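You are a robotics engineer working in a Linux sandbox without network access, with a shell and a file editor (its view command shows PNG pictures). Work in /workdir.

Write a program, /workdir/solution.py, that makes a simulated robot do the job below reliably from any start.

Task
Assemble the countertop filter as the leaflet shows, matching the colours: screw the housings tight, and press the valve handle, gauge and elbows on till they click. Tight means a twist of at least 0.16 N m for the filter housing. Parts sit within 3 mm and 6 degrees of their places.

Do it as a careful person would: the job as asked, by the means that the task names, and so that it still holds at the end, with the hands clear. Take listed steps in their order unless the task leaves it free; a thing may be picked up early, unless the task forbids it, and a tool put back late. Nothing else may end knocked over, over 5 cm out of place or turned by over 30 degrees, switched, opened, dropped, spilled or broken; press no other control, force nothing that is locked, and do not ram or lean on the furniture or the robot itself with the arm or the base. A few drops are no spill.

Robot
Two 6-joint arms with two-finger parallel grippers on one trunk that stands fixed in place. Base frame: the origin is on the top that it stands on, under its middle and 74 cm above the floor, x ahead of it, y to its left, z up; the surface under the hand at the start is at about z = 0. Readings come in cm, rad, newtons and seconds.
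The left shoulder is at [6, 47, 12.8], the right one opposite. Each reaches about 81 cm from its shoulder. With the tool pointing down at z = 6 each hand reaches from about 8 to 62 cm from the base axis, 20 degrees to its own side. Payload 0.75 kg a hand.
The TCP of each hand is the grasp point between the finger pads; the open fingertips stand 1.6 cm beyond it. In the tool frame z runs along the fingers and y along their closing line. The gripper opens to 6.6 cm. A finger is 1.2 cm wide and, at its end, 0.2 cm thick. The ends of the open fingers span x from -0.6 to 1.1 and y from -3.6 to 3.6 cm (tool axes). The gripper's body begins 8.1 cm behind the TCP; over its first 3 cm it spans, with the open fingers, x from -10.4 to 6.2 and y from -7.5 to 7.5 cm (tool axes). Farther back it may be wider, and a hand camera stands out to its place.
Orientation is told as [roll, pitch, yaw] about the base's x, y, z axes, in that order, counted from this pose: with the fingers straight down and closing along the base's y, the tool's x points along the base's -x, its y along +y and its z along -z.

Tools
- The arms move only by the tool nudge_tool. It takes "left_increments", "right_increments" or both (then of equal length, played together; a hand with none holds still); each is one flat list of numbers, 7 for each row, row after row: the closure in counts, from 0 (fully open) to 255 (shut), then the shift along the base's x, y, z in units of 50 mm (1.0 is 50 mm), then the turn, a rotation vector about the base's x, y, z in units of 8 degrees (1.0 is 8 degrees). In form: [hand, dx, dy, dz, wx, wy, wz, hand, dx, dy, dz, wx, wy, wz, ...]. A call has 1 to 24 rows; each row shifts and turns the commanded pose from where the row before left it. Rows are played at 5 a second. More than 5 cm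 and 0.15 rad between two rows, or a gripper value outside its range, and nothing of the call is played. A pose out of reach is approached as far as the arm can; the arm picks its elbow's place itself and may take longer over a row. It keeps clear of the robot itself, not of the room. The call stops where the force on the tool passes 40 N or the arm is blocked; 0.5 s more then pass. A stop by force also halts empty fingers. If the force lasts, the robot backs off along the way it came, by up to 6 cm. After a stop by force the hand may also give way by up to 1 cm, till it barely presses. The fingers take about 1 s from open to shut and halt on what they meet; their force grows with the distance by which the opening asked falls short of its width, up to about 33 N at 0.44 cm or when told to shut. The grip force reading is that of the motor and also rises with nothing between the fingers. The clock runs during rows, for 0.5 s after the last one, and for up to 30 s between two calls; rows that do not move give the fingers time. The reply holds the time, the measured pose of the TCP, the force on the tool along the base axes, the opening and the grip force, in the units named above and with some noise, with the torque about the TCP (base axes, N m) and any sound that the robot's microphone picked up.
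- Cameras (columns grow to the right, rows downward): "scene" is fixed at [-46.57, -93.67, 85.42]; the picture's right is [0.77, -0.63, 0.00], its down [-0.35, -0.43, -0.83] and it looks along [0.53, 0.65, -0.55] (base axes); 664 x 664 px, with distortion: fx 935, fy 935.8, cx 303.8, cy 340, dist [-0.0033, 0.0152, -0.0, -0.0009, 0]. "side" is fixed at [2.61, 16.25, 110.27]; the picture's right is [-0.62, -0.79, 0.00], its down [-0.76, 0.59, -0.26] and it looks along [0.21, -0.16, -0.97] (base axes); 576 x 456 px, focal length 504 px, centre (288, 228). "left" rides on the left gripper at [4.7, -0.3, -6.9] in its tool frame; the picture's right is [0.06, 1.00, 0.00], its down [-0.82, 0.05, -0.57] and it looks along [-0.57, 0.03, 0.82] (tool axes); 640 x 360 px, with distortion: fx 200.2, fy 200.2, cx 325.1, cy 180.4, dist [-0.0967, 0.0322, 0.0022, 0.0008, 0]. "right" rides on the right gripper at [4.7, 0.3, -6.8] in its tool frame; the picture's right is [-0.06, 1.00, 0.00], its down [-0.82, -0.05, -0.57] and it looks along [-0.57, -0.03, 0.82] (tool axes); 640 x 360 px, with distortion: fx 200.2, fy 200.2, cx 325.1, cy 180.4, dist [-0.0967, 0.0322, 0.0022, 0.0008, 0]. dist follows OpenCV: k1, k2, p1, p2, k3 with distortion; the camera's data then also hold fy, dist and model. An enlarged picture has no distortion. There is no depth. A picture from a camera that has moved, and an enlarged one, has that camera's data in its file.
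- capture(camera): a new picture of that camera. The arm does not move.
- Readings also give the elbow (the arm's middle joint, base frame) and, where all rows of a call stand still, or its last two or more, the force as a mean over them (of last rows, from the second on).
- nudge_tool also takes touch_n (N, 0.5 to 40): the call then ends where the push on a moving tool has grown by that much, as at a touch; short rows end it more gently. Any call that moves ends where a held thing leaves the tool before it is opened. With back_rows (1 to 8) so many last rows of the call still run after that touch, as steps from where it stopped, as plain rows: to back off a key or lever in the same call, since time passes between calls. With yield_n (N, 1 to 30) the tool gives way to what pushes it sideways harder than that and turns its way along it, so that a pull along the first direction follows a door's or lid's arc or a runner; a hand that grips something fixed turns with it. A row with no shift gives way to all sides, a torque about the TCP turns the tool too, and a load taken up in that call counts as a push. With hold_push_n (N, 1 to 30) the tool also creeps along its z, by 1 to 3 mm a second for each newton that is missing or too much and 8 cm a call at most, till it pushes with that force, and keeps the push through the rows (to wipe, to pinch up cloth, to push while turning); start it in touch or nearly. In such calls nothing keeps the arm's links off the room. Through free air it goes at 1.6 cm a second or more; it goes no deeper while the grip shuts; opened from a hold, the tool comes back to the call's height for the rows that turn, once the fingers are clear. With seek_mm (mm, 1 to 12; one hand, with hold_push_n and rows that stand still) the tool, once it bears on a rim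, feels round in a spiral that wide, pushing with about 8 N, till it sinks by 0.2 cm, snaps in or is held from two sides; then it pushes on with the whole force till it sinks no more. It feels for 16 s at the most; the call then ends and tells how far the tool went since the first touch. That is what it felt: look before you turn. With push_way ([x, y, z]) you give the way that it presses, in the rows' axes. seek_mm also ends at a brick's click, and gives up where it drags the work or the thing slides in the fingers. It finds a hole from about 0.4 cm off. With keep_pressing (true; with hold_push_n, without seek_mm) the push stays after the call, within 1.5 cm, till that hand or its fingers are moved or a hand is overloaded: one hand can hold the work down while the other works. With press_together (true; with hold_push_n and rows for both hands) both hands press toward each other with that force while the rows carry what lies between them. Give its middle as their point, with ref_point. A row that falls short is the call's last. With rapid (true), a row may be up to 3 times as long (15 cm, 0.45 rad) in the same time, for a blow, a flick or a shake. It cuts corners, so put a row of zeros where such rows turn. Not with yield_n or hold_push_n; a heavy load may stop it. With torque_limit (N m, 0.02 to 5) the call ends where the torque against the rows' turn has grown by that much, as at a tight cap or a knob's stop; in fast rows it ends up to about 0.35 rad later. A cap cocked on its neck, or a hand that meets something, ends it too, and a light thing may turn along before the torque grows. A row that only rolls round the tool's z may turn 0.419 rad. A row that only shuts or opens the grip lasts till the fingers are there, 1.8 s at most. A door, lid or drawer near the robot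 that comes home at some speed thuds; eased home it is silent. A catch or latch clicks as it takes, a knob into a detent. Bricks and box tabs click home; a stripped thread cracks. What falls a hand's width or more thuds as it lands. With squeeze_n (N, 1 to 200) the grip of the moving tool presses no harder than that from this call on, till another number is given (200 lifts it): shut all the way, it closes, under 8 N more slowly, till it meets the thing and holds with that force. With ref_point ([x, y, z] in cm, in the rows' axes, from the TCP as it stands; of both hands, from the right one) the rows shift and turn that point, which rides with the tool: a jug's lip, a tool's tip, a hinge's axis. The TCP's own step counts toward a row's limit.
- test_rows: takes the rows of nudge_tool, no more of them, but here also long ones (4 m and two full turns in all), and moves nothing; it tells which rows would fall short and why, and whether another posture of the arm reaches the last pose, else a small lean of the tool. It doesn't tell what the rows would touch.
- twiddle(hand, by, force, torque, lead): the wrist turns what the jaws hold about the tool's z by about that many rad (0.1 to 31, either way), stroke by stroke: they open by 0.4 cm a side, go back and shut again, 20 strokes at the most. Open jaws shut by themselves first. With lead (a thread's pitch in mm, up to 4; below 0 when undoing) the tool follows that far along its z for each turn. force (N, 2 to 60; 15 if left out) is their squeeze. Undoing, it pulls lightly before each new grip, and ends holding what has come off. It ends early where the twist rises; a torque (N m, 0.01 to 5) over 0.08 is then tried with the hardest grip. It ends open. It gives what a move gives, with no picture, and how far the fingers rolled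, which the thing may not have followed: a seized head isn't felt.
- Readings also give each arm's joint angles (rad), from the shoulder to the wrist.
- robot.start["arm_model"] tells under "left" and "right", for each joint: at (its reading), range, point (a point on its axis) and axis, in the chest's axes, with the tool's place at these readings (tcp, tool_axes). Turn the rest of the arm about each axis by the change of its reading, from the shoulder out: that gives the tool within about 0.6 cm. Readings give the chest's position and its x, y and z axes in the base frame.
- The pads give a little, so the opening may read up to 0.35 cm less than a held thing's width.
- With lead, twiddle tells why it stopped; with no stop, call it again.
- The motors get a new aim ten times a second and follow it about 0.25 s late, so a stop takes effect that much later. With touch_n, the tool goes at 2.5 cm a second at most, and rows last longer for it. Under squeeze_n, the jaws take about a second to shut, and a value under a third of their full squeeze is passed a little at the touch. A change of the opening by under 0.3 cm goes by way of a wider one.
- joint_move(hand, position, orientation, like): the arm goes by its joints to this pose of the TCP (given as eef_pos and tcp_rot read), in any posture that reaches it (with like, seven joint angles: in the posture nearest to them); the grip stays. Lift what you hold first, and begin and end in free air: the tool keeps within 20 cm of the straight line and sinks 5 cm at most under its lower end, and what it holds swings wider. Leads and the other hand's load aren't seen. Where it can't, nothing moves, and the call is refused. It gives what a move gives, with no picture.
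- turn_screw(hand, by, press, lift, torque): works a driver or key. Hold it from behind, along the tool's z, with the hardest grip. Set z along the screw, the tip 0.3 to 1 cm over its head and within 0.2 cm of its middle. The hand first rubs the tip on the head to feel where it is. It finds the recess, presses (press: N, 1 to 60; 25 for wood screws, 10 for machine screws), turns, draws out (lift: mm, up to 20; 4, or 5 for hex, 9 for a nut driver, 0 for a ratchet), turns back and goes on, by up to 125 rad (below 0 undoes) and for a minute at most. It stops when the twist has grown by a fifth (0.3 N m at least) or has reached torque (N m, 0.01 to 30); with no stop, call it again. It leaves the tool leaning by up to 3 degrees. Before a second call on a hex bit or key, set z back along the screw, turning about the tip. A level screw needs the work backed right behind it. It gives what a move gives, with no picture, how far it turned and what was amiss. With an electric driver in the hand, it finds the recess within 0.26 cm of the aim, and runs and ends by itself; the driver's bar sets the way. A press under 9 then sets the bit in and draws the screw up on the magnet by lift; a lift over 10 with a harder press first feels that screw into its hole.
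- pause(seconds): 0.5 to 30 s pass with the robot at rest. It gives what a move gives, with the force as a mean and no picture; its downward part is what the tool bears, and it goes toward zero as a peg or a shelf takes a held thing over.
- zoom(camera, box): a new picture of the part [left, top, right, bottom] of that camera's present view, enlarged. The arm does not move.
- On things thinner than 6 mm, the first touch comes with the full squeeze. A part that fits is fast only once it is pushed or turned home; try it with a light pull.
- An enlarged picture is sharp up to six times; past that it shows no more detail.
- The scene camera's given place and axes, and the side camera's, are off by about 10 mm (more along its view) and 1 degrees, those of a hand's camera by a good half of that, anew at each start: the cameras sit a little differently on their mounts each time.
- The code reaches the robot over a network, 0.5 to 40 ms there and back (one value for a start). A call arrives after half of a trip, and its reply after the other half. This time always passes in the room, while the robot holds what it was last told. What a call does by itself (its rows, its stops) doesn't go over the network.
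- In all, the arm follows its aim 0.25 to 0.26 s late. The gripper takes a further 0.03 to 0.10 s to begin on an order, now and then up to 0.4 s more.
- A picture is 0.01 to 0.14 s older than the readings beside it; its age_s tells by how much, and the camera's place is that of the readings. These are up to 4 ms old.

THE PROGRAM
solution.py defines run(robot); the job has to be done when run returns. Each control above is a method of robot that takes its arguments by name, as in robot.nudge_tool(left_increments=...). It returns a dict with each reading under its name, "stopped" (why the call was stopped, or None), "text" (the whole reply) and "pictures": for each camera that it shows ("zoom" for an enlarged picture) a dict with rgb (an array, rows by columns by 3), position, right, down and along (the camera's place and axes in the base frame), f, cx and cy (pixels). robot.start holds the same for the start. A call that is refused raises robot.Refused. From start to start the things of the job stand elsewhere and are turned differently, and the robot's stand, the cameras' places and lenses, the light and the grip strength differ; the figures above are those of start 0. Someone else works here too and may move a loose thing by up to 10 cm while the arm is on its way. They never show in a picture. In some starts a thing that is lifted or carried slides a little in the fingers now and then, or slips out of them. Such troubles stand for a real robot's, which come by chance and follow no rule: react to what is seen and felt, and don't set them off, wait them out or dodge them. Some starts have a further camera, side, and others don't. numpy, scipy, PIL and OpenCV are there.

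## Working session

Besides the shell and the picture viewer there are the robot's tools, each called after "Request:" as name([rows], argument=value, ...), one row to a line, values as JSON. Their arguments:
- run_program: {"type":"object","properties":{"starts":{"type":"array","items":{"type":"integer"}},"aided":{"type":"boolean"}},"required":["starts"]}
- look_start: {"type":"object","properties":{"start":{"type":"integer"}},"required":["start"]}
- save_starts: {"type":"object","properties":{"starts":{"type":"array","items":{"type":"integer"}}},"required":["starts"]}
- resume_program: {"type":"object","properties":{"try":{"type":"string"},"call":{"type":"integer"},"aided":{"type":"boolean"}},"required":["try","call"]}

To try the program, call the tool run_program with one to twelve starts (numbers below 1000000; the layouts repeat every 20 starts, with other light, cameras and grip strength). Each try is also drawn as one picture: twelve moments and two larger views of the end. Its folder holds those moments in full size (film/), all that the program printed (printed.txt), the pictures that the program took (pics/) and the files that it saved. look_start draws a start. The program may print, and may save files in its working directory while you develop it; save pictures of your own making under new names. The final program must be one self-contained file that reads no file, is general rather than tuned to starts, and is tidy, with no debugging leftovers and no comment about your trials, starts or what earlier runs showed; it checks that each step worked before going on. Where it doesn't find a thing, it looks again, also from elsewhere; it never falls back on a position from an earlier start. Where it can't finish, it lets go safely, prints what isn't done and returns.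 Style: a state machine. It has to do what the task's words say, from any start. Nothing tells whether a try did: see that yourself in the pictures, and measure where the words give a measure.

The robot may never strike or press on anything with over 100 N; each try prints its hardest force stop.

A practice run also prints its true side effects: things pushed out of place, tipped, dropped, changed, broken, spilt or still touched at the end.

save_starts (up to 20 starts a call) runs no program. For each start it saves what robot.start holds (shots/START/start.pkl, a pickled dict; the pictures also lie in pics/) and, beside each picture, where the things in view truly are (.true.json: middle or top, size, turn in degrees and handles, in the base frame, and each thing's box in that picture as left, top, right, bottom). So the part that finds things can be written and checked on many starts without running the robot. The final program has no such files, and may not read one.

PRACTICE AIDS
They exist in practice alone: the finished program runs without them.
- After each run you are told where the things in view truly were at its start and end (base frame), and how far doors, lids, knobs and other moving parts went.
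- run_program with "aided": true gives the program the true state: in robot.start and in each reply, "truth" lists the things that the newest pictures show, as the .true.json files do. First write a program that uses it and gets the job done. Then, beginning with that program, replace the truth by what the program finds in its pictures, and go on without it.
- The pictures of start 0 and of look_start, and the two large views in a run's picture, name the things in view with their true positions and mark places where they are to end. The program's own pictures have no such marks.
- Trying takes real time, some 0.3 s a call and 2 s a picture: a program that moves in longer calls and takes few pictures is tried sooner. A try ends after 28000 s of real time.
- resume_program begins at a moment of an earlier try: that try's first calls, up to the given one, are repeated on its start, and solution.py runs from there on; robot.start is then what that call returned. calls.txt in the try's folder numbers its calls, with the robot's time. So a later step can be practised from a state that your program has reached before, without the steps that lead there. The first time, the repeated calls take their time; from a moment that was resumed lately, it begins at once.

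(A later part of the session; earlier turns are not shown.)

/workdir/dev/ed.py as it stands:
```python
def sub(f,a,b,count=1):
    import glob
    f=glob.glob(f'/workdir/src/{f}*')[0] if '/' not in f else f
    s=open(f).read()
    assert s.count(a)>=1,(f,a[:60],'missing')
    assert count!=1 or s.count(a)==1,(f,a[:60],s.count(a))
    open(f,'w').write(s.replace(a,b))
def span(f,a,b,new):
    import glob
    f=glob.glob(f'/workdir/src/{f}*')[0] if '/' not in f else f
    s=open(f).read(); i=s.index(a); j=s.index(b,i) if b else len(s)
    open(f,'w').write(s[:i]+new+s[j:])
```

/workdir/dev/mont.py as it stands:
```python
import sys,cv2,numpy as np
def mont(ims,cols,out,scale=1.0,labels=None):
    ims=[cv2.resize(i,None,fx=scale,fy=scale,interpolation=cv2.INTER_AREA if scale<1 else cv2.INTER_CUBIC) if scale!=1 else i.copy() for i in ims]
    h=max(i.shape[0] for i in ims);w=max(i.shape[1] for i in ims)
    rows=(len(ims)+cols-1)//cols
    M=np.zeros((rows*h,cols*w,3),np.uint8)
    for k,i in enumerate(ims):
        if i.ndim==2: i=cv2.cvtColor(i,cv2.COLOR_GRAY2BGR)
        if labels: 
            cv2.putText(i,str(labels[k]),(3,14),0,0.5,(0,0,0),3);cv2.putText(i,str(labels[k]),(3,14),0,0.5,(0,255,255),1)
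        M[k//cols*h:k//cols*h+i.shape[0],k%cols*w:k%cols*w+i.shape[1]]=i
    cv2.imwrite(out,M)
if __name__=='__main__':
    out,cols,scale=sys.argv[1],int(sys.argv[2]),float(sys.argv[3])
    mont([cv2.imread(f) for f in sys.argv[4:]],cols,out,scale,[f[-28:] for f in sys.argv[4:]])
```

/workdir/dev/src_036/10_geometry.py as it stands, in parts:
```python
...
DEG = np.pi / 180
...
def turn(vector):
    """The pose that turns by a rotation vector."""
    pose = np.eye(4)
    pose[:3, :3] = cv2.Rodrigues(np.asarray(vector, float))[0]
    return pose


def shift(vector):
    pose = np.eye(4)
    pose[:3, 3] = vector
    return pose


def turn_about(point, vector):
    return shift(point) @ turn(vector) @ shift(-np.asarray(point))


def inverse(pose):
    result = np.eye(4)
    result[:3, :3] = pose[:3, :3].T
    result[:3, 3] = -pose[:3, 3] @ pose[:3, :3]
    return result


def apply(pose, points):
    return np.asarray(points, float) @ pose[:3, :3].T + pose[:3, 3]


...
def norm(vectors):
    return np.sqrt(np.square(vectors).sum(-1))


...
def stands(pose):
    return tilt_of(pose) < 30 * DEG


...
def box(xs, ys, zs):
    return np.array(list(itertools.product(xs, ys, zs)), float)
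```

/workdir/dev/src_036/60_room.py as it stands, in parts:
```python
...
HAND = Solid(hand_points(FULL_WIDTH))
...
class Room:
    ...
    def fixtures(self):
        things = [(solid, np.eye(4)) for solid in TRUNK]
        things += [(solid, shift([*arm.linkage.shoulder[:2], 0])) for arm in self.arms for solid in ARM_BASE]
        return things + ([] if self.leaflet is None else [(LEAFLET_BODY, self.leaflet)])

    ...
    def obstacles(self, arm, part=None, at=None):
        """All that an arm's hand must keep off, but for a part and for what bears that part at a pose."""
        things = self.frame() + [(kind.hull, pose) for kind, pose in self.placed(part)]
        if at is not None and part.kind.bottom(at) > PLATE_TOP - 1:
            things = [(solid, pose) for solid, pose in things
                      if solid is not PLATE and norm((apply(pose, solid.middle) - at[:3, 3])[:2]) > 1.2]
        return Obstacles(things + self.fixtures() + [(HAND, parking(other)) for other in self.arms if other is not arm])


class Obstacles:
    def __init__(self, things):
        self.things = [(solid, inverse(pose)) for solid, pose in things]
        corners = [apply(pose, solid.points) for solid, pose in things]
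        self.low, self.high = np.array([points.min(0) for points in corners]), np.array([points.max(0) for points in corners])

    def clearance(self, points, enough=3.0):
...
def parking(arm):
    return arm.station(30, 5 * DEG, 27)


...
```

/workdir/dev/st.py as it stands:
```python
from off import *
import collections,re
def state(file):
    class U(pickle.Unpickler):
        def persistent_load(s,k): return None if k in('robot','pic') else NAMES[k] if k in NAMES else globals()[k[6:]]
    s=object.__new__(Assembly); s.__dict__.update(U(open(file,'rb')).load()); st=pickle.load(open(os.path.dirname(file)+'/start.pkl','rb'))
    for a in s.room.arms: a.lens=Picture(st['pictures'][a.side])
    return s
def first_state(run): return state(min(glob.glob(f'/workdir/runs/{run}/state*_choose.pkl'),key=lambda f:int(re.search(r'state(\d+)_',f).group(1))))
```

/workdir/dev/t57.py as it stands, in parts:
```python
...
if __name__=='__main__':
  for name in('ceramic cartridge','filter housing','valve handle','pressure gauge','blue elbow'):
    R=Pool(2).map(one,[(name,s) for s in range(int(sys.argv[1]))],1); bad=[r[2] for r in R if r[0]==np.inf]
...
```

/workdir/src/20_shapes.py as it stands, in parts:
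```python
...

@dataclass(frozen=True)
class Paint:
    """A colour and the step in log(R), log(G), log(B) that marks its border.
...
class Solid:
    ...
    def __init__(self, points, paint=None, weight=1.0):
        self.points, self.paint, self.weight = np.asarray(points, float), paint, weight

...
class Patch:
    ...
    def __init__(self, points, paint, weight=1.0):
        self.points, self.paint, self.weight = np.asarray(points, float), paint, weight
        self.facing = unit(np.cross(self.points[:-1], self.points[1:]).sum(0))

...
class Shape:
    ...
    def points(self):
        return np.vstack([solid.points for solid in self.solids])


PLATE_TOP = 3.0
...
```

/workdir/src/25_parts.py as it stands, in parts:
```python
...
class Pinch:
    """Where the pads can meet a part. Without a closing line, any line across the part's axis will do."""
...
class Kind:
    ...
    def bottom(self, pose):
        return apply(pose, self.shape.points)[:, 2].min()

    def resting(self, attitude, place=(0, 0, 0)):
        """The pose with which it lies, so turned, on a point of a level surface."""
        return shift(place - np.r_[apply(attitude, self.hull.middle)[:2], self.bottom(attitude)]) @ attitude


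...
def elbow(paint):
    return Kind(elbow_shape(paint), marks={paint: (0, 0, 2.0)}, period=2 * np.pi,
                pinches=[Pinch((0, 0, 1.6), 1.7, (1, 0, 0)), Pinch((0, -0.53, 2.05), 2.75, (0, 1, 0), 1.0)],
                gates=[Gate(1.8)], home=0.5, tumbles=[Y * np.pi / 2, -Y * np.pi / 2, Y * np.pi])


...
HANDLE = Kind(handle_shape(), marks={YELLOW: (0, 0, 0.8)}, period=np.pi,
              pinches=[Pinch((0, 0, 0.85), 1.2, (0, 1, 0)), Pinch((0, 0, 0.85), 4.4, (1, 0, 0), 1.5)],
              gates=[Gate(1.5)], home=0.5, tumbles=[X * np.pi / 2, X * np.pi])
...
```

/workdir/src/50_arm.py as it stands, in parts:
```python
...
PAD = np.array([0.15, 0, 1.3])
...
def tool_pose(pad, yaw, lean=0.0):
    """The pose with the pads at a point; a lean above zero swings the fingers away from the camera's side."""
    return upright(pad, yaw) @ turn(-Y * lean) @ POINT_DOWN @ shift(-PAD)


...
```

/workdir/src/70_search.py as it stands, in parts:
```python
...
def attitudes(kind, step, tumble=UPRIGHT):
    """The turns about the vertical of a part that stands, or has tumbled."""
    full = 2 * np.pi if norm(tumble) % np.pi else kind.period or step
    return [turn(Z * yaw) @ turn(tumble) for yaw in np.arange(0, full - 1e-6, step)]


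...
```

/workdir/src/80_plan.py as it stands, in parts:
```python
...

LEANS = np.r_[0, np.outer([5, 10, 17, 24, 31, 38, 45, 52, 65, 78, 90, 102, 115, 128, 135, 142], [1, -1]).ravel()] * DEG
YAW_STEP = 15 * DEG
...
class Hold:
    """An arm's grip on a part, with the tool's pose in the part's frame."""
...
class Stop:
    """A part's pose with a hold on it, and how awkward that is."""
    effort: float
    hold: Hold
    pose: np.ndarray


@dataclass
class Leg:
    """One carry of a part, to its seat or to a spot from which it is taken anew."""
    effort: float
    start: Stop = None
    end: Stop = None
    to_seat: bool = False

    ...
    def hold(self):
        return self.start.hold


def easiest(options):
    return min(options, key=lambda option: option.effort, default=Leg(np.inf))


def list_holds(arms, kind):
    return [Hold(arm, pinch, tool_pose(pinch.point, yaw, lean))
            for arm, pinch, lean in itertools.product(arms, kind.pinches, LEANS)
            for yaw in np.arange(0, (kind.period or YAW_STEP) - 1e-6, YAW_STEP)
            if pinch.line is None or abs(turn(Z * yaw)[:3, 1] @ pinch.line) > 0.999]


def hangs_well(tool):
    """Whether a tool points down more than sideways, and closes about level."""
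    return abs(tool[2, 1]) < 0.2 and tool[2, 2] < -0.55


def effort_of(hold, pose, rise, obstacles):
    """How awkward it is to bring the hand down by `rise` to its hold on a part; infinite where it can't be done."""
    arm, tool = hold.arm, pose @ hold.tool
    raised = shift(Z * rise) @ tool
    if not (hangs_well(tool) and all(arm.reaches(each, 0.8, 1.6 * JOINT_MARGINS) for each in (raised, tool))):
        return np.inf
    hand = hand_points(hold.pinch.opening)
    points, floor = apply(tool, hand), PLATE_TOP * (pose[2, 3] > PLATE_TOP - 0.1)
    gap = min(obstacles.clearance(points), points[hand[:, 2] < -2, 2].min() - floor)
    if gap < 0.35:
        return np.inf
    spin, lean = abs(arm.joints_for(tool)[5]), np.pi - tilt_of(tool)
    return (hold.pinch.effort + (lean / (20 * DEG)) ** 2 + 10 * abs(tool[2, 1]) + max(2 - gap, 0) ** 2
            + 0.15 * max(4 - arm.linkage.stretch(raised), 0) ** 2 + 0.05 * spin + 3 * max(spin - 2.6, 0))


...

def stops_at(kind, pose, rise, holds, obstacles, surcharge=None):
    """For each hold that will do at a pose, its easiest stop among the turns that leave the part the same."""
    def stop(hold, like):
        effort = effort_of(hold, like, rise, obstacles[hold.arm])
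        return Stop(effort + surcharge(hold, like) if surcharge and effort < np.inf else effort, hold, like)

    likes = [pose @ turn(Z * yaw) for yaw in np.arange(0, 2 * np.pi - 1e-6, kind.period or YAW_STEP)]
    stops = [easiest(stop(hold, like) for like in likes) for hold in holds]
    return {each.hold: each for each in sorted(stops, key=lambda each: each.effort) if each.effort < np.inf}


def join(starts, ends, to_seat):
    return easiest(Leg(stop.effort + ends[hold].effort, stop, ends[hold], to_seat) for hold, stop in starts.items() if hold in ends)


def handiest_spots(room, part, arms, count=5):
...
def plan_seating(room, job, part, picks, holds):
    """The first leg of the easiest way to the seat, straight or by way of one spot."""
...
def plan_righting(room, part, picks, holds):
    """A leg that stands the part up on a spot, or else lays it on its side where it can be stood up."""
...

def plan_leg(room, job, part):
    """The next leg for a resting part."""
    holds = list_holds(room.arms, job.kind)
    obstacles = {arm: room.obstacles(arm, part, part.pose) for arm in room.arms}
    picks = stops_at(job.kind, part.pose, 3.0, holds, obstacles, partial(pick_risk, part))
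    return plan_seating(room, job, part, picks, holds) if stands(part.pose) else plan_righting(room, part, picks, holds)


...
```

```bash
cd /workdir/dev; cat off.py; cat e_log.py; cat e_drop2.py; cat ed.py; cat sb.sh; cat snd.sh; cat rg.sh; ls
```

```text
from lib import *
from tab import truth
NAMES={'sediment cartridge':CARTRIDGES['sediment'],'carbon cartridge':CARTRIDGES['carbon'],'ceramic cartridge':CARTRIDGES['ceramic'],'filter housing':HOUSING,'valve handle':HANDLE,'pressure gauge':GAUGE,'red elbow':ELBOWS['red'],'blue elbow':ELBOWS['blue']}
class Fake:
    def __init__(s,n): s.start=pickle.load(open(f'/workdir/shots/{n%20}/start.pkl','rb'))
def setup(run,count=6):
    n=int(run.split('start')[1]); rb=Fake(n)
    if os.path.exists(f'/workdir/runs/{run}/start.pkl'): rb.start=pickle.load(open(f'/workdir/runs/{run}/start.pkl','rb'))
    arms=[Arm(rb,h) for h in('left','right')]; views=[]
    for a in arms:
        V=[]
        for f in sorted(glob.glob(f'/workdir/runs/{run}/pics/*_{a.side}.png'))[:count]:
            p=load(f); V.append(View(a,p,a.linkage.joints(p.pose@a.given_mount),6.6))
        a.mount=find_mount(a,V); views+=V
    return n,arms,views
def show(view,items,things=()):
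    c=inverse(view.camera); return draw(view.picture,[(s,c@T,view.blockers(things)) for s,T in items])
def prep(run):
    f=f'/tmp/prep_{run}.pkl'; n,arms,views=setup(run); room=Room(arms,list_jobs())
    if os.path.exists(f): room.foot,room.leaflet,arms[0].errors,arms[1].errors,arms[0].cast,arms[1].cast=pickle.load(open(f,'rb'))
    else:
        F=find_foot(views); S=[(v,track_foot(v,F)) for v in views]; S=[s for s in S if s[1].share>0.55 and s[1].shown>80]
        room.foot=calibrate(arms,S); room.leaflet=find_leaflet(views)
        for a in arms: a.cast=find_cast([s for s in S if s[0].arm is a])
        pickle.dump((room.foot,room.leaflet,arms[0].errors,arms[1].errors,arms[0].cast,arms[1].cast),open(f,'wb'))
    for v in views: v.picture.remove_cast(v.arm.cast)
    return n,room,views,room.fixtures()+[(FOOT.borders[0],room.foot)]+[(s,room.foot) for s in FOOT.solids]
def crop(v,shape,pose,things,size=200,r=None,pts=None):
    c=inverse(v.camera); uv=v.picture.project(apply(c@pose,shape.points if pts is None else pts)); m=(uv.min(0)+uv.max(0))/2; h=max(np.ptp(uv,axis=0).max()/2+5,12)
    im=draw(v.picture,[(shape,c@pose,v.blockers(things))],sc=3); return cv2.resize(cv2.getRectSubPix(im,(int(6*h),int(6*h)),tuple(map(float,3*m))),(size,size),interpolation=cv2.INTER_AREA)


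# ---- dev instrumentation ----
import time as _time, pickle as _pickle, sys as _sys
np.set_printoptions(precision=2, suppress=True, linewidth=220)
_NAMES={'sediment cartridge':CARTRIDGES['sediment'],'carbon cartridge':CARTRIDGES['carbon'],'ceramic cartridge':CARTRIDGES['ceramic'],'filter housing':HOUSING,'valve handle':HANDLE,'pressure gauge':GAUGE,'red elbow':ELBOWS['red'],'blue elbow':ELBOWS['blue']}
_KN={v:k for k,v in _NAMES.items()}
class _Spy:
    def __init__(s,r): s.r=r; s.start=r.start; s.Refused=r.Refused; s.n=0; s.truth=[]; s.t=0; s.pics=0
    def __getattr__(s,k):
        def f(**a):
            s.n+=1; r=getattr(s.r,k)(**a); s.t=r.get('time',s.t)
            if k in('capture','zoom'): s.truth=r.get('truth',[]); s.pics+=1
            if r.get('stopped') or r.get('heard') or 'out of reach' in r.get('text',''): print('   !',s.n,r.get('stopped'),r.get('heard'),[l for l in r['text'].split('\n') if 'reach' in l][:3] or '')
            return r
        return f
def _tp(t):
    T=upright([*t['centre'][:2],t['foot_top_z'][0]+(3 if t['name']=='filter foot' else 0)],t.get('yaw',0)*DEG)
    return T@shift(Y*0.53) if 'elbow' in t['name'] else T
def _p6(T): return f'{T[:3,3]}{(rotation_vector(T)/DEG).round(1)}'
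def _rel(T): return f'{T[:3,3]} tilt{(T[:2,2]/DEG).round(1)} yaw {yaw_of(T)/DEG:.1f}'
_last={}
def _wrapf(name):
    f=globals()[name]
    def g(*a,**k):
        r=f(*a,**k); _last[name]=r; return r
    globals()[name]=g
for _n in('track_held','locate'): _wrapf(_n)
_fit=View.fit
def _vfit(s,shape,*a,**k):
    r=_fit(s,shape,*a,**k)
    if shape is FOOT: _last['foot']=r
    return r
View.fit=_vfit
_look=Arm.look
def _alook(s,*a,**k):
    v=_look(s,*a,**k); _last['view']=v; return v
Arm.look=_alook
_REC=[]
def _note(s,what):
    v=_last['view']; _REC.append(dict(n=s.arm.robot.n,what=what,side=v.arm.side,camera=v.camera,mount=v.arm.mount,width=v.width,kind=_KN[s.job.kind],part=s.part and s.part.pose,foot=s.foot,place=s.job.place,truth=s.arm.robot.truth,placed=[(_KN[k],p) for k,p in s.room.placed(s.part)],aim=v.arm.aim,cast=v.arm.cast,joints=v.joints))
def _true_rel(s):
    F=[_tp(t) for t in s.arm.robot.truth if t['name']=='filter foot']
    if F: _last['F']=F[0]
    P=[inverse(_last['F']@s.job.seat(0))@_tp(t) for t in s.arm.robot.truth if t['name']==_KN[s.job.kind] and 'F' in _last]
    if not P: return ''
    T=min(P,key=lambda T:norm(T[:2,3])); return f' TRUE {T[:3,3]} yaw {yaw_of(T)/DEG:.1f}'
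def _after(name,fn):
    f=getattr(Assembly,name)
    def g(s,*a,**k):
        try: return f(s,*a,**k)
        finally:
            try: fn(s)
            except Exception as e: print('   log error',name,repr(e))
    setattr(Assembly,name,g)
def _l_sight(s):
    f=_last['foot']; _note(s,'sight')
    print(f"   {s.arm.robot.n} sight {_rel(inverse(s.foot@s.job.seat(0))@s.part.pose)} sh {_last['track_held'].share:.2f} foot {f.share:.2f}/{f.shown:.0f} Fz {s.arm.force[2]:.0f}"+_true_rel(s))
def _l_part(s):
    _note(s,'part'); print(f"   {s.arm.robot.n} part {_rel(s.part.pose)} sh {_last['locate'].share:.2f} miss {apply(inverse(s.arm.pose)@s.part.pose@s.leg.start.hold.tool,PAD)-PAD} Fz {s.arm.force[2]:.0f}")
def _l_grasp(s):
    _note(s,'held'); print(f"   {s.arm.robot.n} held w {s.arm.width} dev {_p6(shift(-PAD)@s.held@s.leg.start.hold.tool@shift(PAD))} sh {_last['track_held'].share:.2f}")
def _l_plan(s):
    l=s.leg; h=l.start.hold
    print(f"   plan {h.arm.side} w {h.pinch.width} lean {np.degrees(np.arctan2(-h.tool[2,0],-h.tool[2,2])):.0f} eff {l.effort:.1f}={l.start.effort:.1f}+{l.end.effort:.1f} from {l.start.pose[:3,3].round(1)} to {'SEAT' if l.to_seat else ''}{l.end.pose[:3,3].round(1)}")
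def _l_survey(s):
    r=s.room; print('   foot',_rel(r.foot),'leaflet',r.leaflet is not None and r.leaflet[:2,3],'spots',len(r.spots),*[(a.errors[:6]/DEG).round(1) for a in r.arms]); print('  ',*[f"{_KN[p.kind][:4]}{None if p.lost else p.pose[:2,3].round()}" for p in r.parts])
_wrapf('best_of')
def _l_seated(s):
    f=_last['foot']; _note(s,'check')
    print(f"   {s.arm.robot.n} seated {_rel(inverse(s.seat(s.job.kind.home))@s.part.pose)} sh {_last['best_of'].share:.2f} foot {f.share:.2f}/{f.shown:.0f} pad {apply(inverse(s.foot@s.job.seat(0))@s.arm.pose,PAD)}"+_true_rel(s))
_TW=[]
def _l_screw(s): print(f"   twist",*_TW,f"F {s.arm.force} turned {s.job.turned:.2f} fast {s.job.fast}"); _TW.clear()
_twist=Arm.twist.fget
def _tw(a): _TW.append(f'{_twist(a):.2f}'.lstrip('0')); return _twist(a)
Arm.twist=property(_tw)
def _l_straddle(s): print(f"   stroke {s.stroke.hold.arm.side} {s.stroke.length:.1f} lean {np.degrees(np.arcsin(-s.stroke.hold.tool[2,0])):.0f}")
_identify=identify
def identify(arm,kind,guess,things):
    t=_time.time(); f=_identify(arm,kind,guess,things); print(f"   identify {apply(guess,kind.hull.middle)} -> {apply(f.pose,kind.hull.middle)} tilt {tilt_of(f.pose)/DEG:.0f} sh {f.share:.2f} {_time.time()-t:.0f}s"); return f
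for _n,_f in(('sight',_l_sight),('see_seated',_l_seated),('screw',_l_screw),('press',_l_screw),('straddle',_l_straddle),('see_part',_l_part),('lift',_l_grasp),('reroute',_l_plan),('plan',_l_plan),('survey',_l_survey)): _after(_n,_f)
_T0=_time.time()
def _state(name):
    f=getattr(Assembly,name)
    def g(s):
        if name!='choose': print(f'{name.upper()} {s.job.name} call {s.arm.robot.n} t {s.arm.robot.t:.0f} real {_time.time()-_T0:.0f}')
        if name in('choose','recover'): _keep(s,name)
        return f(s)
    setattr(Assembly,name,g)
for _s in State:
    if _s is not State.END: _state(_s.name.lower())
class _P(_pickle.Pickler):
    def persistent_id(s,o):
        if isinstance(o,_Spy): return 'robot'
        if isinstance(o,Kind): return _KN[o]
        if isinstance(o,Picture): return 'pic'
        if isinstance(o,type) and globals().get(o.__name__) is o: return 'class '+o.__name__
def _keep(s,name):
    with open(f'state{s.arm.robot.n}_{name}.pkl','wb') as f: _P(f).dump(s.__dict__)
def _restore(robot,file):
    class U(_pickle.Unpickler):
        def persistent_load(s,k): return robot if k=='robot' else _NAMES[k] if k in _NAMES else None if k=='pic' else globals()[k[6:]]
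    s=object.__new__(Assembly); s.__dict__.update(U(open(file,'rb')).load())
    import re,os
    robot.n=int(re.search(r'state(\d+)_',file).group(1)); st=_pickle.load(open(os.path.dirname(file)+'/start.pkl','rb')); _pickle.dump(st,open('start.pkl','wb'))
    for a in s.room.arms: a.lens=Picture(st['pictures'][a.side])
    first=[State[file.split('_')[-1][:-4].upper()]]; sv=Assembly.survey
    Assembly.survey=lambda s: first.pop() if first else sv(s)
    return s
RESUME=None
def run(robot):
    spy=_Spy(robot); out=_sys.stdout; _sys.stdout=open('log.txt','w',buffering=1)
    try:
        if RESUME: _restore(spy,RESUME).run()
        else: _pickle.dump(robot.start,open('start.pkl','wb')); Assembly(spy).run()
    finally: _pickle.dump(_REC,open('rec.pkl','wb')); _sys.stdout=out; print(*[l[:110] for l in open('log.txt').read().split('\n') if l[:1].islower() and not l.startswith(('check','halted')) or l.startswith(('Not','The'))][-3:],sep='\n')

# ---- dev: open the fingers at a random moment of some carries ----
_carry=Assembly.carry; _play=Arm.play; _D=dict(n=0,rng=None,on=False,count=0)
def _carry2(s,pose):
    if _D['rng'] is None: _D['rng']=np.random.default_rng(int(abs(s.room.foot[0,3])*1e4)); _D['at']=set(_D['rng'].choice(4,1))|set(4+_D['rng'].choice(5,1))|set(9+_D['rng'].choice(6,1))
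    _D['on']=_D['count'] in _D['at']; _D['count']+=1
    try: return _carry(s,pose)
    finally: _D['on']=False
def _play2(a,aims,**k):
    if _D['on']:
        _D['on']=False; n=int(_D['rng'].uniform(.1,.95)*len(aims))+1; _play(a,aims[:n],**k); a.closure=0.0
        try: _play(a,aims[n:n+2] or [a.aim])
        finally: print('   DROP',a.pose[:3,3])
        a.aim,a.adrift=a.joints-a.sag(a.joints),True; raise Setback('dropped')
    return _play(a,aims,**k)
Assembly.carry=_carry2; Arm.play=_play2
def sub(f,a,b,count=1):
    import glob
    f=glob.glob(f'/workdir/src/{f}*')[0] if '/' not in f else f
    s=open(f).read()
    assert s.count(a)>=1,(f,a[:60],'missing')
    assert count!=1 or s.count(a)==1,(f,a[:60],s.count(a))
    open(f,'w').write(s.replace(a,b))
def span(f,a,b,new):
    import glob
    f=glob.glob(f'/workdir/src/{f}*')[0] if '/' not in f else f
    s=open(f).read(); i=s.index(a); j=s.index(b,i) if b else len(s)
    open(f,'w').write(s[:i]+new+s[j:])
#!/bin/sh
# setbacks of runs
for d in /workdir/runs/$1*; do echo "== $(basename $d)"; awk '/^[A-Z][A-Z]+ .* call /{for(i=1;i<=NF;i++) if($i=="call") c=$(i+1)} /^[a-z].*, [a-z_]+: |^Not/{print "  " c, substr($0,1,100)} /^   !/ && !/snap|pop/{print "  " substr($0,4,90)}' $d/log.txt | sed 's/housing of the \([a-z]*\) cartridge/H-\1/; s/the //g'; done
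#!/bin/sh
# sounds by state
for d in /workdir/runs/$1*; do printf "%s " $(basename $d); awk '/^[A-Z][A-Z_]+ .* call /{s=substr($1,1,3); p=substr($2,1,1)} /^   !/ && /snap/{printf "%s+%s ", p, tolower(s)} /^   !/ && /pop/{printf "%s-%s ", p, s} END{print ""}' $d/log.txt; done
#!/bin/sh
# log between calls: rg.sh RUN a b [width]
awk -v a=$2 -v b=$3 '{ if ($1+0>0) c=$1; else if ($1=="!") c=$2; else for(i=1;i<=NF;i++) if($i=="call") c=$(i+1)} c+0>=a && c+0<=b' /workdir/runs/$1/log.txt | grep -v -e '^PLAN' -e '^GRASP' -e '^RELEASE' -e '^APPROACH' -e ^CHECK -e ^LIFT -e ^AIM -e ^RECOVER -e ^SCREW | sed 's/  */ /g; s/\[ /[/g; s/ \]/]/g; s/ t [0-9]* real.*//; s/housing of the \([a-z]*\) cartridge/H-\1/' | cut -c1-${4:-150}
__pycache__
a1.py
base0.py
base1.py
br.sh
build.sh
c1.py
cfit.pkl
dl.py
e_data.py
e_drop.py
e_drop2.py
e_fric.py
e_log.py
e_rep.py
e_survey.py
e_x.py
ed.py
g1.py
g2.py
g3.py
g4.py
g5.py
g6.py
geo.py
hfit.pkl
lib.py
mont.py
mv.py
off.py
ov.py
oz.py
p1.py
pr.sh
pv.py
rg.sh
sb.sh
sl.py
snd.sh
src_026
src_036
st.py
t1.py
t10.py
t11.py
t12.py
t13.py
t14.py
t15.py
t2.py
t20.py
t21.py
t22.py
t23.py
t24.py
t25.py
t26.py
t27.py
t3.py
t30.py
t31.py
t32.py
t33.py
t34.py
t35.py
t36.py
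t37.py
t38.py
t39.py
t4.py
t40.py
t41.py
t42.py
t43.py
t44.py
t45.py
t46.py
t47.py
t48.py
t49.py
t5.py
t50.py
t51.py
t52.py
t53.py
t54.py
t55.py
t56.py
t57.py
t6.py
t7.py
t8.py
t9.py
tab.py
x_lib.py
x_pull.py
zl.py
```

```bash
cd /workdir/dev; cat lib.py | head -30; python3 - <<'E'
from ed import *
sub('/workdir/dev/st.py','import collections,re','import collections,re,__main__\nclass Refused(Exception): pass\n__main__.Refused=Refused')
E
export OMP_NUM_THREADS=1 OPENBLAS_NUM_THREADS=1; time python3 t57.py 60
```

```text
import glob,json,pickle,sys,os,time
import numpy as np
np.set_printoptions(precision=3,suppress=True,linewidth=220)
for _f in sorted(glob.glob('/workdir/src/*.py')): exec(compile(open(_f).read(),_f,'exec'))
sys.path.insert(0,'/workdir/dev')
from mont import mont
def load(f):
    j=json.load(open(f[:-4]+'.json')); j['rgb']=cv2.imread(f)[...,::-1]; p=Picture(j); p.raw=j['rgb']; return p
def draw(pic,items,im=None,sc=1):
    if im is None: im=cv2.resize(np.ascontiguousarray(np.uint8(np.clip(pic.rgb,0,255))[...,::-1]),None,fx=sc,fy=sc,interpolation=cv2.INTER_CUBIC)
    for shape,pose,bl in items:
        for border,points,px,n in border_samples(pic,shape,pose,bl):
            o,ok=pic.find_border(px,n,border.paint,3)
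            for u,k in zip((px+0.5)*sc-0.5,ok&(abs(o)<1.3)): im[int(round(u[1])),int(round(u[0]))]=(0,255,0) if k else (255,0,255)
    return im
def eul(T): return Rotation.from_matrix(T[:3,:3]).as_euler('xyz',degrees=True)
def p6(T): return np.r_[T[:3,3],rotation_vector(T)/DEG]
ceramic cartridge 4 of 60 t 2.5 plate 3 of 12 13:[46 -7]t90g0.1
filter housing 2 of 60 t 2.1 plate 0 of 4 13:[46 -8]t90g0.1 18:[ 44 -24]t90g1.4
valve handle 22 of 60 t 0.4 plate 7 of 10 5:[37 -9]t90g0.1 11:[ 50 -15]t90g0.1 13:[46 -7]t90g0.1 20:[51 -1]t90g0.3 23:[ 33 -44]t180g3.0 27:[ 49 -23]t90g1.9 31:[ 41 -22]t180g0.3 33:[ 43 -25]t90g0.1 35:[51  5]t90g0.1 40:[26  0]t0g0.5 43:[43 -6]t0g0.1 44:[45 10]t90g2.7
pressure gauge 12 of 60 t 1.1 plate 7 of 8 11:[ 50 -15]t90g0.1 13:[47 -7]t90g0.1 35:[51  5]t90g0.0 47:[ 25 -19]t90g0.3 54:[45 21]t90g0.1
blue elbow 25 of 60 t 0.5 plate 8 of 11 5:[ 33 -10]t90g0.0 11:[ 50 -15]t90g0.1 13:[47 -7]t90g0.1 20:[51 -1]t90g0.5 26:[46 24]t180g3.0 27:[ 49 -23]t90g1.5 29:[35  9]t90g0.8 32:[12 20]t180g3.0 33:[ 43 -25]t90g0.0 34:[ 27 -21]t0g0.8 35:[52  5]t90g0.1 37:[17  1]t180g3.0
real	3m22.801s
user	6m34.616s
sys	0m2.111s
```

```bash
cd /workdir; for d in runs/037*; do echo "== $d"; cut -c1-110 $d/printed.txt | head -14; done; grep -l "between the fingers" runs/0[23]*/log.txt | while read f; do echo $f $(grep -c DROP $f) $(grep "between the fingers" $f | cut -d: -f1 | tr '\n' ';'); done | awk '$2==0' | cut -c1-200
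```

```text
== runs/037_start100
The filter is assembled.
== runs/037_start101
housing of the ceramic cartridge, aim: the part has turned in the fingers
gauge, set_down: stopped in row 12 (left hand): the held thing left the tool; the commanded pose is now the me
gauge, grasp: the part isn't where it was
gauge, grasp: the part isn't where it was
gauge, grasp: the part isn't where it was
gauge, grasp: the part isn't where it was
gauge, grasp: the part isn't where it was
gauge, grasp: the part isn't where it was
gauge, grasp: the part isn't where it was
gauge, grasp: stopped in row 16 (left hand): the force on the tool passed its limit at 42 N (the readings are 
The filter is assembled.
== runs/037_start102
housing of the ceramic cartridge, aim: stopped in row 1 (right hand): the held thing left the tool; the comman
gauge, set_down: stopped in row 13 (right hand): the held thing left the tool; the commanded pose is now the m
gauge, grasp: the part isn't where it was
gauge, grasp: the part isn't where it was
gauge, survey: the foot doesn't show to both hands
gauge, grasp: the place is out of reach
gauge, grasp: the place is out of reach
gauge, grasp: the place is out of reach
gauge, grasp: the place is out of reach
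The filter is assembled.
== runs/037_start103
housing of the sediment cartridge, aim: stopped in row 12 (right hand): the held thing left the tool; the comm
The filter is assembled.
== runs/037_start104
carbon cartridge, aim: stopped in row 1 (right hand): the held thing left the tool; the commanded pose is now 
gauge, approach: the part isn't where it was
red elbow, aim: the part doesn't line up with its seat
red elbow, aim: the part doesn't line up with its seat
The filter is assembled.
== runs/037_start105
blue elbow, approach: the part isn't where it was
blue elbow, insert: the foot isn't where it was
The filter is assembled.
== runs/037_start106
The filter is assembled.
== runs/037_start107
The filter is assembled.
== runs/037_start108
housing of the ceramic cartridge, aim: stopped in row 17 (right hand): the held thing left the tool; the comma
housing of the sediment cartridge, approach: the part isn't where it was
housing of the sediment cartridge, approach: the part isn't where it was
valve handle, grasp: the fingers don't get round the part
The filter is assembled.
== runs/037_start109
valve handle, grasp: the fingers didn't close on the part
blue elbow, approach: the part isn't where it was
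The filter is assembled.
runs/023_start7/log.txt 0 gauge, grasp;
runs/025_start14/log.txt 0 carbon cartridge, lift;
runs/025_start9/log.txt 0 valve handle, aim;
runs/035_start52/log.txt 0 ceramic cartridge, lift;
```

```bash
cd /workdir; for f in runs/0[23]*/log.txt; do if ! grep -q DROP $f; then grep -H "^[a-z].*held thing left" $f | sed 's/runs.//; s/.log.txt//; s/: stopped in/ /; s/ (.*//'; fi; done; ls -d runs/0[23]* | cut -d_ -f1 | uniq -c | tr '\n' ' '
```

```text
023_start2:housing of the sediment cartridge, grasp  row 5
023_start2:housing of the ceramic cartridge, grasp  row 5
023_start7:valve handle, set_down  row 1
035_start20:carbon cartridge, aim  row 9
035_start52:ceramic cartridge, aim  row 10
035_start59:ceramic cartridge, aim  row 12
      1 runs/020       1 runs/021       1 runs/022       4 runs/023       4 runs/024       4 runs/025      12 runs/026       1 runs/027       1 runs/028       1 runs/029       1 runs/030       1 runs/031       1 runs/032       1 runs/033       1 runs/034      12 runs/035      12 runs/036      10 runs/037      12 runs/039 
```

```bash
cd /workdir/dev; python3 - <<'E'
from ed import *
span('80','def plan_leg(','@dataclass\nclass Stroke','''def plan_shifting(room, part, picks):
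    """A leg that lays the part on a spot just as it lies or hangs, where the fingers get at it more easily."""
    best = Leg(np.inf)
    for arm in room.arms:
        first, obstacles = [hold for hold in picks if hold.arm is arm][:6], {arm: room.obstacles(arm, part)}
        for spot, yaw in itertools.product(handiest_spots(room, part, [arm]), np.arange(0, 2 * np.pi, 3 * YAW_STEP)):
            pose = part.kind.resting(turn(Z * yaw) @ part.pose, spot)
            best = easiest([best, join(picks, stops_at(part.kind, pose, 3.0, first, obstacles), False)])
    return best


def plan_leg(room, job, part):
    """The next leg for a resting part."""
    holds = list_holds(room.arms, job.kind)
    obstacles = {arm: room.obstacles(arm, part, part.pose) for arm in room.arms}
    picks = stops_at(job.kind, part.pose, 3.0, holds, obstacles, partial(pick_risk, part))
    leg = plan_seating(room, job, part, picks, holds) if stands(part.pose) else plan_righting(room, part, picks, holds)
    return leg if leg.effort < np.inf else plan_shifting(room, part, picks)


def replan_leg(room, job, part, hold, regrip):
    """A leg for a part that is in a hold already. At the worst it is laid on a spot just as it hangs."""
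    picks, holds = {hold: Stop(0.0, hold, part.pose)}, list_holds(room.arms, job.kind)
    leg = plan_seating(room, job, part, picks, holds if regrip else [*holds, hold])
    if leg.effort == np.inf:
        leg = plan_righting(room, part, picks, holds)
    if leg.effort == np.inf:
        obstacles = {hold.arm: room.obstacles(hold.arm, part)}
        poses = [job.kind.resting(tool_pose((0, 0, 0), yaw) @ inverse(hold.tool), spot)
                 for spot in handiest_spots(room, part, [hold.arm]) for yaw in np.arange(0, 2 * np.pi, 3 * YAW_STEP)]
        leg = easiest(join(picks, stops_at(job.kind, pose, 3.0, picks, obstacles), False) for pose in poses)
    return leg


''')
sub('/workdir/dev/t57.py',"for name in('ceramic cartridge','filter housing','valve handle','pressure gauge','blue elbow'):","for name in [n for n in('ceramic cartridge','filter housing','valve handle','pressure gauge','blue elbow') if len(sys.argv)<3 or n[0] in sys.argv[2]]:")
E
export OMP_NUM_THREADS=1 OPENBLAS_NUM_THREADS=1; time python3 t57.py 60 vpb
```

```text
valve handle 20 of 60 t 0.4 plate 7 of 10 5:[37 -9]t90g0.1 11:[ 50 -15]t90g0.1 13:[46 -7]t90g0.1 20:[51 -1]t90g0.3 27:[ 49 -23]t90g1.9 31:[ 41 -22]t180g0.3 33:[ 43 -25]t90g0.1 35:[51  5]t90g0.1 40:[26  0]t0g0.5 43:[43 -6]t0g0.1 47:[ 25 -19]t90g0.4 54:[46 21]t90g0.1
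pressure gauge 12 of 60 t 1.0 plate 7 of 8 11:[ 50 -15]t90g0.1 13:[47 -7]t90g0.1 35:[51  5]t90g0.0 47:[ 25 -19]t90g0.3 54:[45 21]t90g0.1
blue elbow 25 of 60 t 0.5 plate 8 of 11 5:[ 33 -10]t90g0.0 11:[ 50 -15]t90g0.1 13:[47 -7]t90g0.1 20:[51 -1]t90g0.5 26:[46 24]t180g3.0 27:[ 49 -23]t90g1.5 29:[35  9]t90g0.8 32:[12 20]t180g3.0 33:[ 43 -25]t90g0.0 34:[ 27 -21]t0g0.8 35:[52  5]t90g0.1 37:[17  1]t180g3.0
real	1m1.644s
user	1m57.861s
sys	0m1.215s
```

View /workdir/start0/pics/000_scene.png

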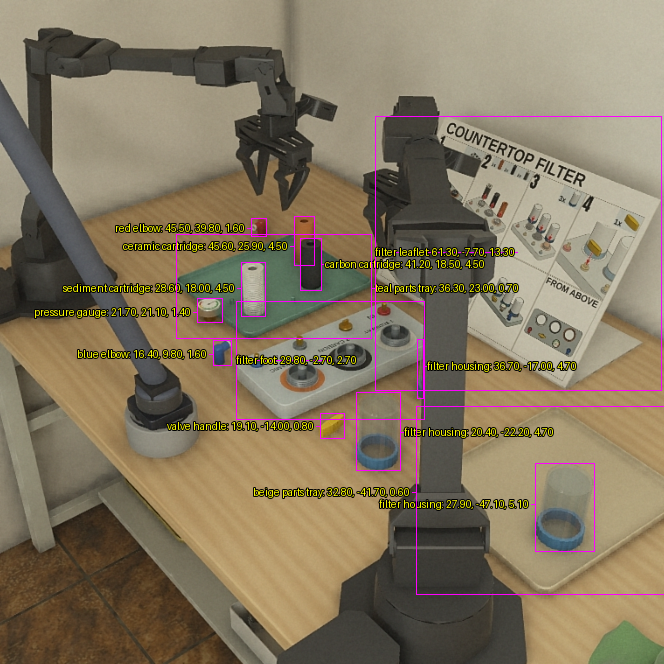

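```bash
cd /workdir/dev; python3 - <<'E'
from ed import *
# floor as a part of the obstacles
sub('60','''        if at is not None and part.kind.bottom(at) > PLATE_TOP - 1:
            things''','''        on_plate = at is not None and part.kind.bottom(at) > PLATE_TOP - 1
        if on_plate:
            things''')
sub('60','''        return Obstacles(things + self.fixtures() + [(HAND, parking(other)) for other in self.arms if other is not arm])''',
'''        things += [(HAND, parking(other)) for other in self.arms if other is not arm]
        return Obstacles(things + self.fixtures(), PLATE_TOP * on_plate)''')
sub('60','''    def __init__(self, things):
        self.things = [(solid, inverse(pose)) for solid, pose in things]''','''    def __init__(self, things, floor):
        self.things, self.floor = [(solid, inverse(pose)) for solid, pose in things], floor''')
sub('80','''    points, floor = apply(tool, hand), PLATE_TOP * (pose[2, 3] > PLATE_TOP - 0.1)
    gap = min(obstacles.clearance(points), points[hand[:, 2] < -2, 2].min() - floor)''','''    points = apply(tool, hand)
    gap = min(obstacles.clearance(points), points[hand[:, 2] < -2, 2].min() - obstacles.floor)''')
span('80','''    if leg.effort == np.inf:
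        obstacles = {hold.arm''','\n\n@dataclass\nclass Stroke','''    return leg if leg.effort < np.inf else plan_shifting(room, part, picks)
''')
sub('80','128, 135, 142], [1, -1]).ravel()]','128, 135, 142, 155, 168], [1, -1]).ravel(), 180]')
span('80','def list_holds','def hangs_well','''def list_holds(arms, kind):
    holds = []
    for pinch in kind.pinches:
        for attitude in (*attitudes(kind, YAW_STEP), turn(X * np.pi / 2), turn(-X * np.pi / 2)):
            if abs(attitude[2, 1]) < 0.01 if pinch.line is None else abs(attitude[:3, 1] @ pinch.line) > 0.999:
                tools = [shift(pinch.point) @ attitude @ tool_pose((0, 0, 0), 0, lean) for lean in LEANS]
                holds += [Hold(arm, pinch, tool) for arm in arms for tool in tools]
    return holds


''')
sub('25','Pinch((0, -0.53, 2.05), 2.75, (0, 1, 0), 1.0)]','Pinch((0, -0.53, 2.05), 2.75, (0, 1, 0), 1.0),\n                         Pinch((0, 0, 1.55), 3.1, (0, 0, 1), 1.0)]')
sub('25','Pinch((0, 0, 0.85), 4.4, (1, 0, 0), 1.5)]','Pinch((0, 0, 0.85), 4.4, (1, 0, 0), 1.5),\n                       Pinch((0, 0, 0.8), 1.6, (0, 0, 1))]')
E
export OMP_NUM_THREADS=1 OPENBLAS_NUM_THREADS=1; time python3 t57.py 60 vpb
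```

```text
valve handle 12 of 60 t 0.6 plate 4 of 10 5:[37 -9]t90g0.1 11:[ 50 -15]t90g0.1 13:[46 -7]t90g0.1 20:[51 -1]t90g0.3 31:[ 41 -22]t180g0.3 33:[ 43 -25]t90g0.1 40:[26  0]t0g0.5 43:[43 -6]t0g0.1
pressure gauge 12 of 60 t 1.0 plate 7 of 8 11:[ 50 -15]t90g0.1 13:[47 -7]t90g0.1 35:[51  5]t90g0.0 47:[ 25 -19]t90g0.3 54:[45 21]t90g0.1
blue elbow 12 of 60 t 0.8 plate 7 of 11 5:[ 33 -10]t90g0.0 13:[47 -7]t90g0.1 34:[ 27 -21]t0g0.8 35:[52  5]t90g0.1 56:[ 34 -23]t180g0.6
real	1m15.685s
user	2m24.716s
sys	0m1.318s
```

```bash
cd /workdir/dev; python3 - <<'E'
from ed import *
sub('80','''    """A part's pose with a hold on it, and how awkward that is."""
    effort: float
    hold: Hold
    pose: np.ndarray
''','''    """A part's pose with a hold on it, and how awkward that is.

    In a tight place the hand comes `askew` to the hold, and the part turns into it as the fingers shut.
    """
    effort: float
    hold: Hold
    pose: np.ndarray
    askew: np.ndarray = field(default_factory=lambda: np.eye(4))

    @property
    def tool(self):
        return self.hold.tool @ self.askew
''')
sub('80','''def stops_at(''','''def tight_picks(part, holds, obstacles):
    """Stops at a part that the fingers can't get round squarely."""
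    picks = {}
    for angles in sorted(box((-20, -10, 0, 10, 20), [0], (-30, -15, 0, 15, 30)) * DEG, key=norm):
        askew = turn_about(PAD, angles)
        skewed = {replace(hold, tool=hold.tool @ askew): hold for hold in holds if hold not in picks}
        for hold, stop in stops_at(part.kind, part.pose, 3.0, skewed, obstacles, partial(pick_risk, part)).items():
            picks[skewed[hold]] = Stop(stop.effort + 20 * norm(angles), skewed[hold], stop.pose, askew)
        if len(picks) > 5:
            break
    return dict(sorted(picks.items(), key=lambda item: item[1].effort))


def stops_at(''')
sub('80','''    return leg if leg.effort < np.inf else plan_shifting(room, part, picks)


def replan''','''    return leg if leg.effort < np.inf else plan_shifting(room, part, tight_picks(part, holds, obstacles))


def replan''')
sub('80','return abs(tool[2, 1]) < 0.2 and','return abs(tool[2, 1]) < 0.36 and')
E
export OMP_NUM_THREADS=1 OPENBLAS_NUM_THREADS=1; time python3 t57.py 60 
```

```text
ceramic cartridge 1 of 60 t 3.9 plate 1 of 12
filter housing 0 of 60 t 3.6 plate 0 of 4
valve handle 0 of 60 t 0.9 plate 0 of 10
pressure gauge 2 of 60 t 3.8 plate 1 of 8 13:[47 -7]t90g0.1
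blue elbow 2 of 60 t 0.8 plate 2 of 11
real	6m40.913s
user	12m58.824s
sys	0m2.224s
```

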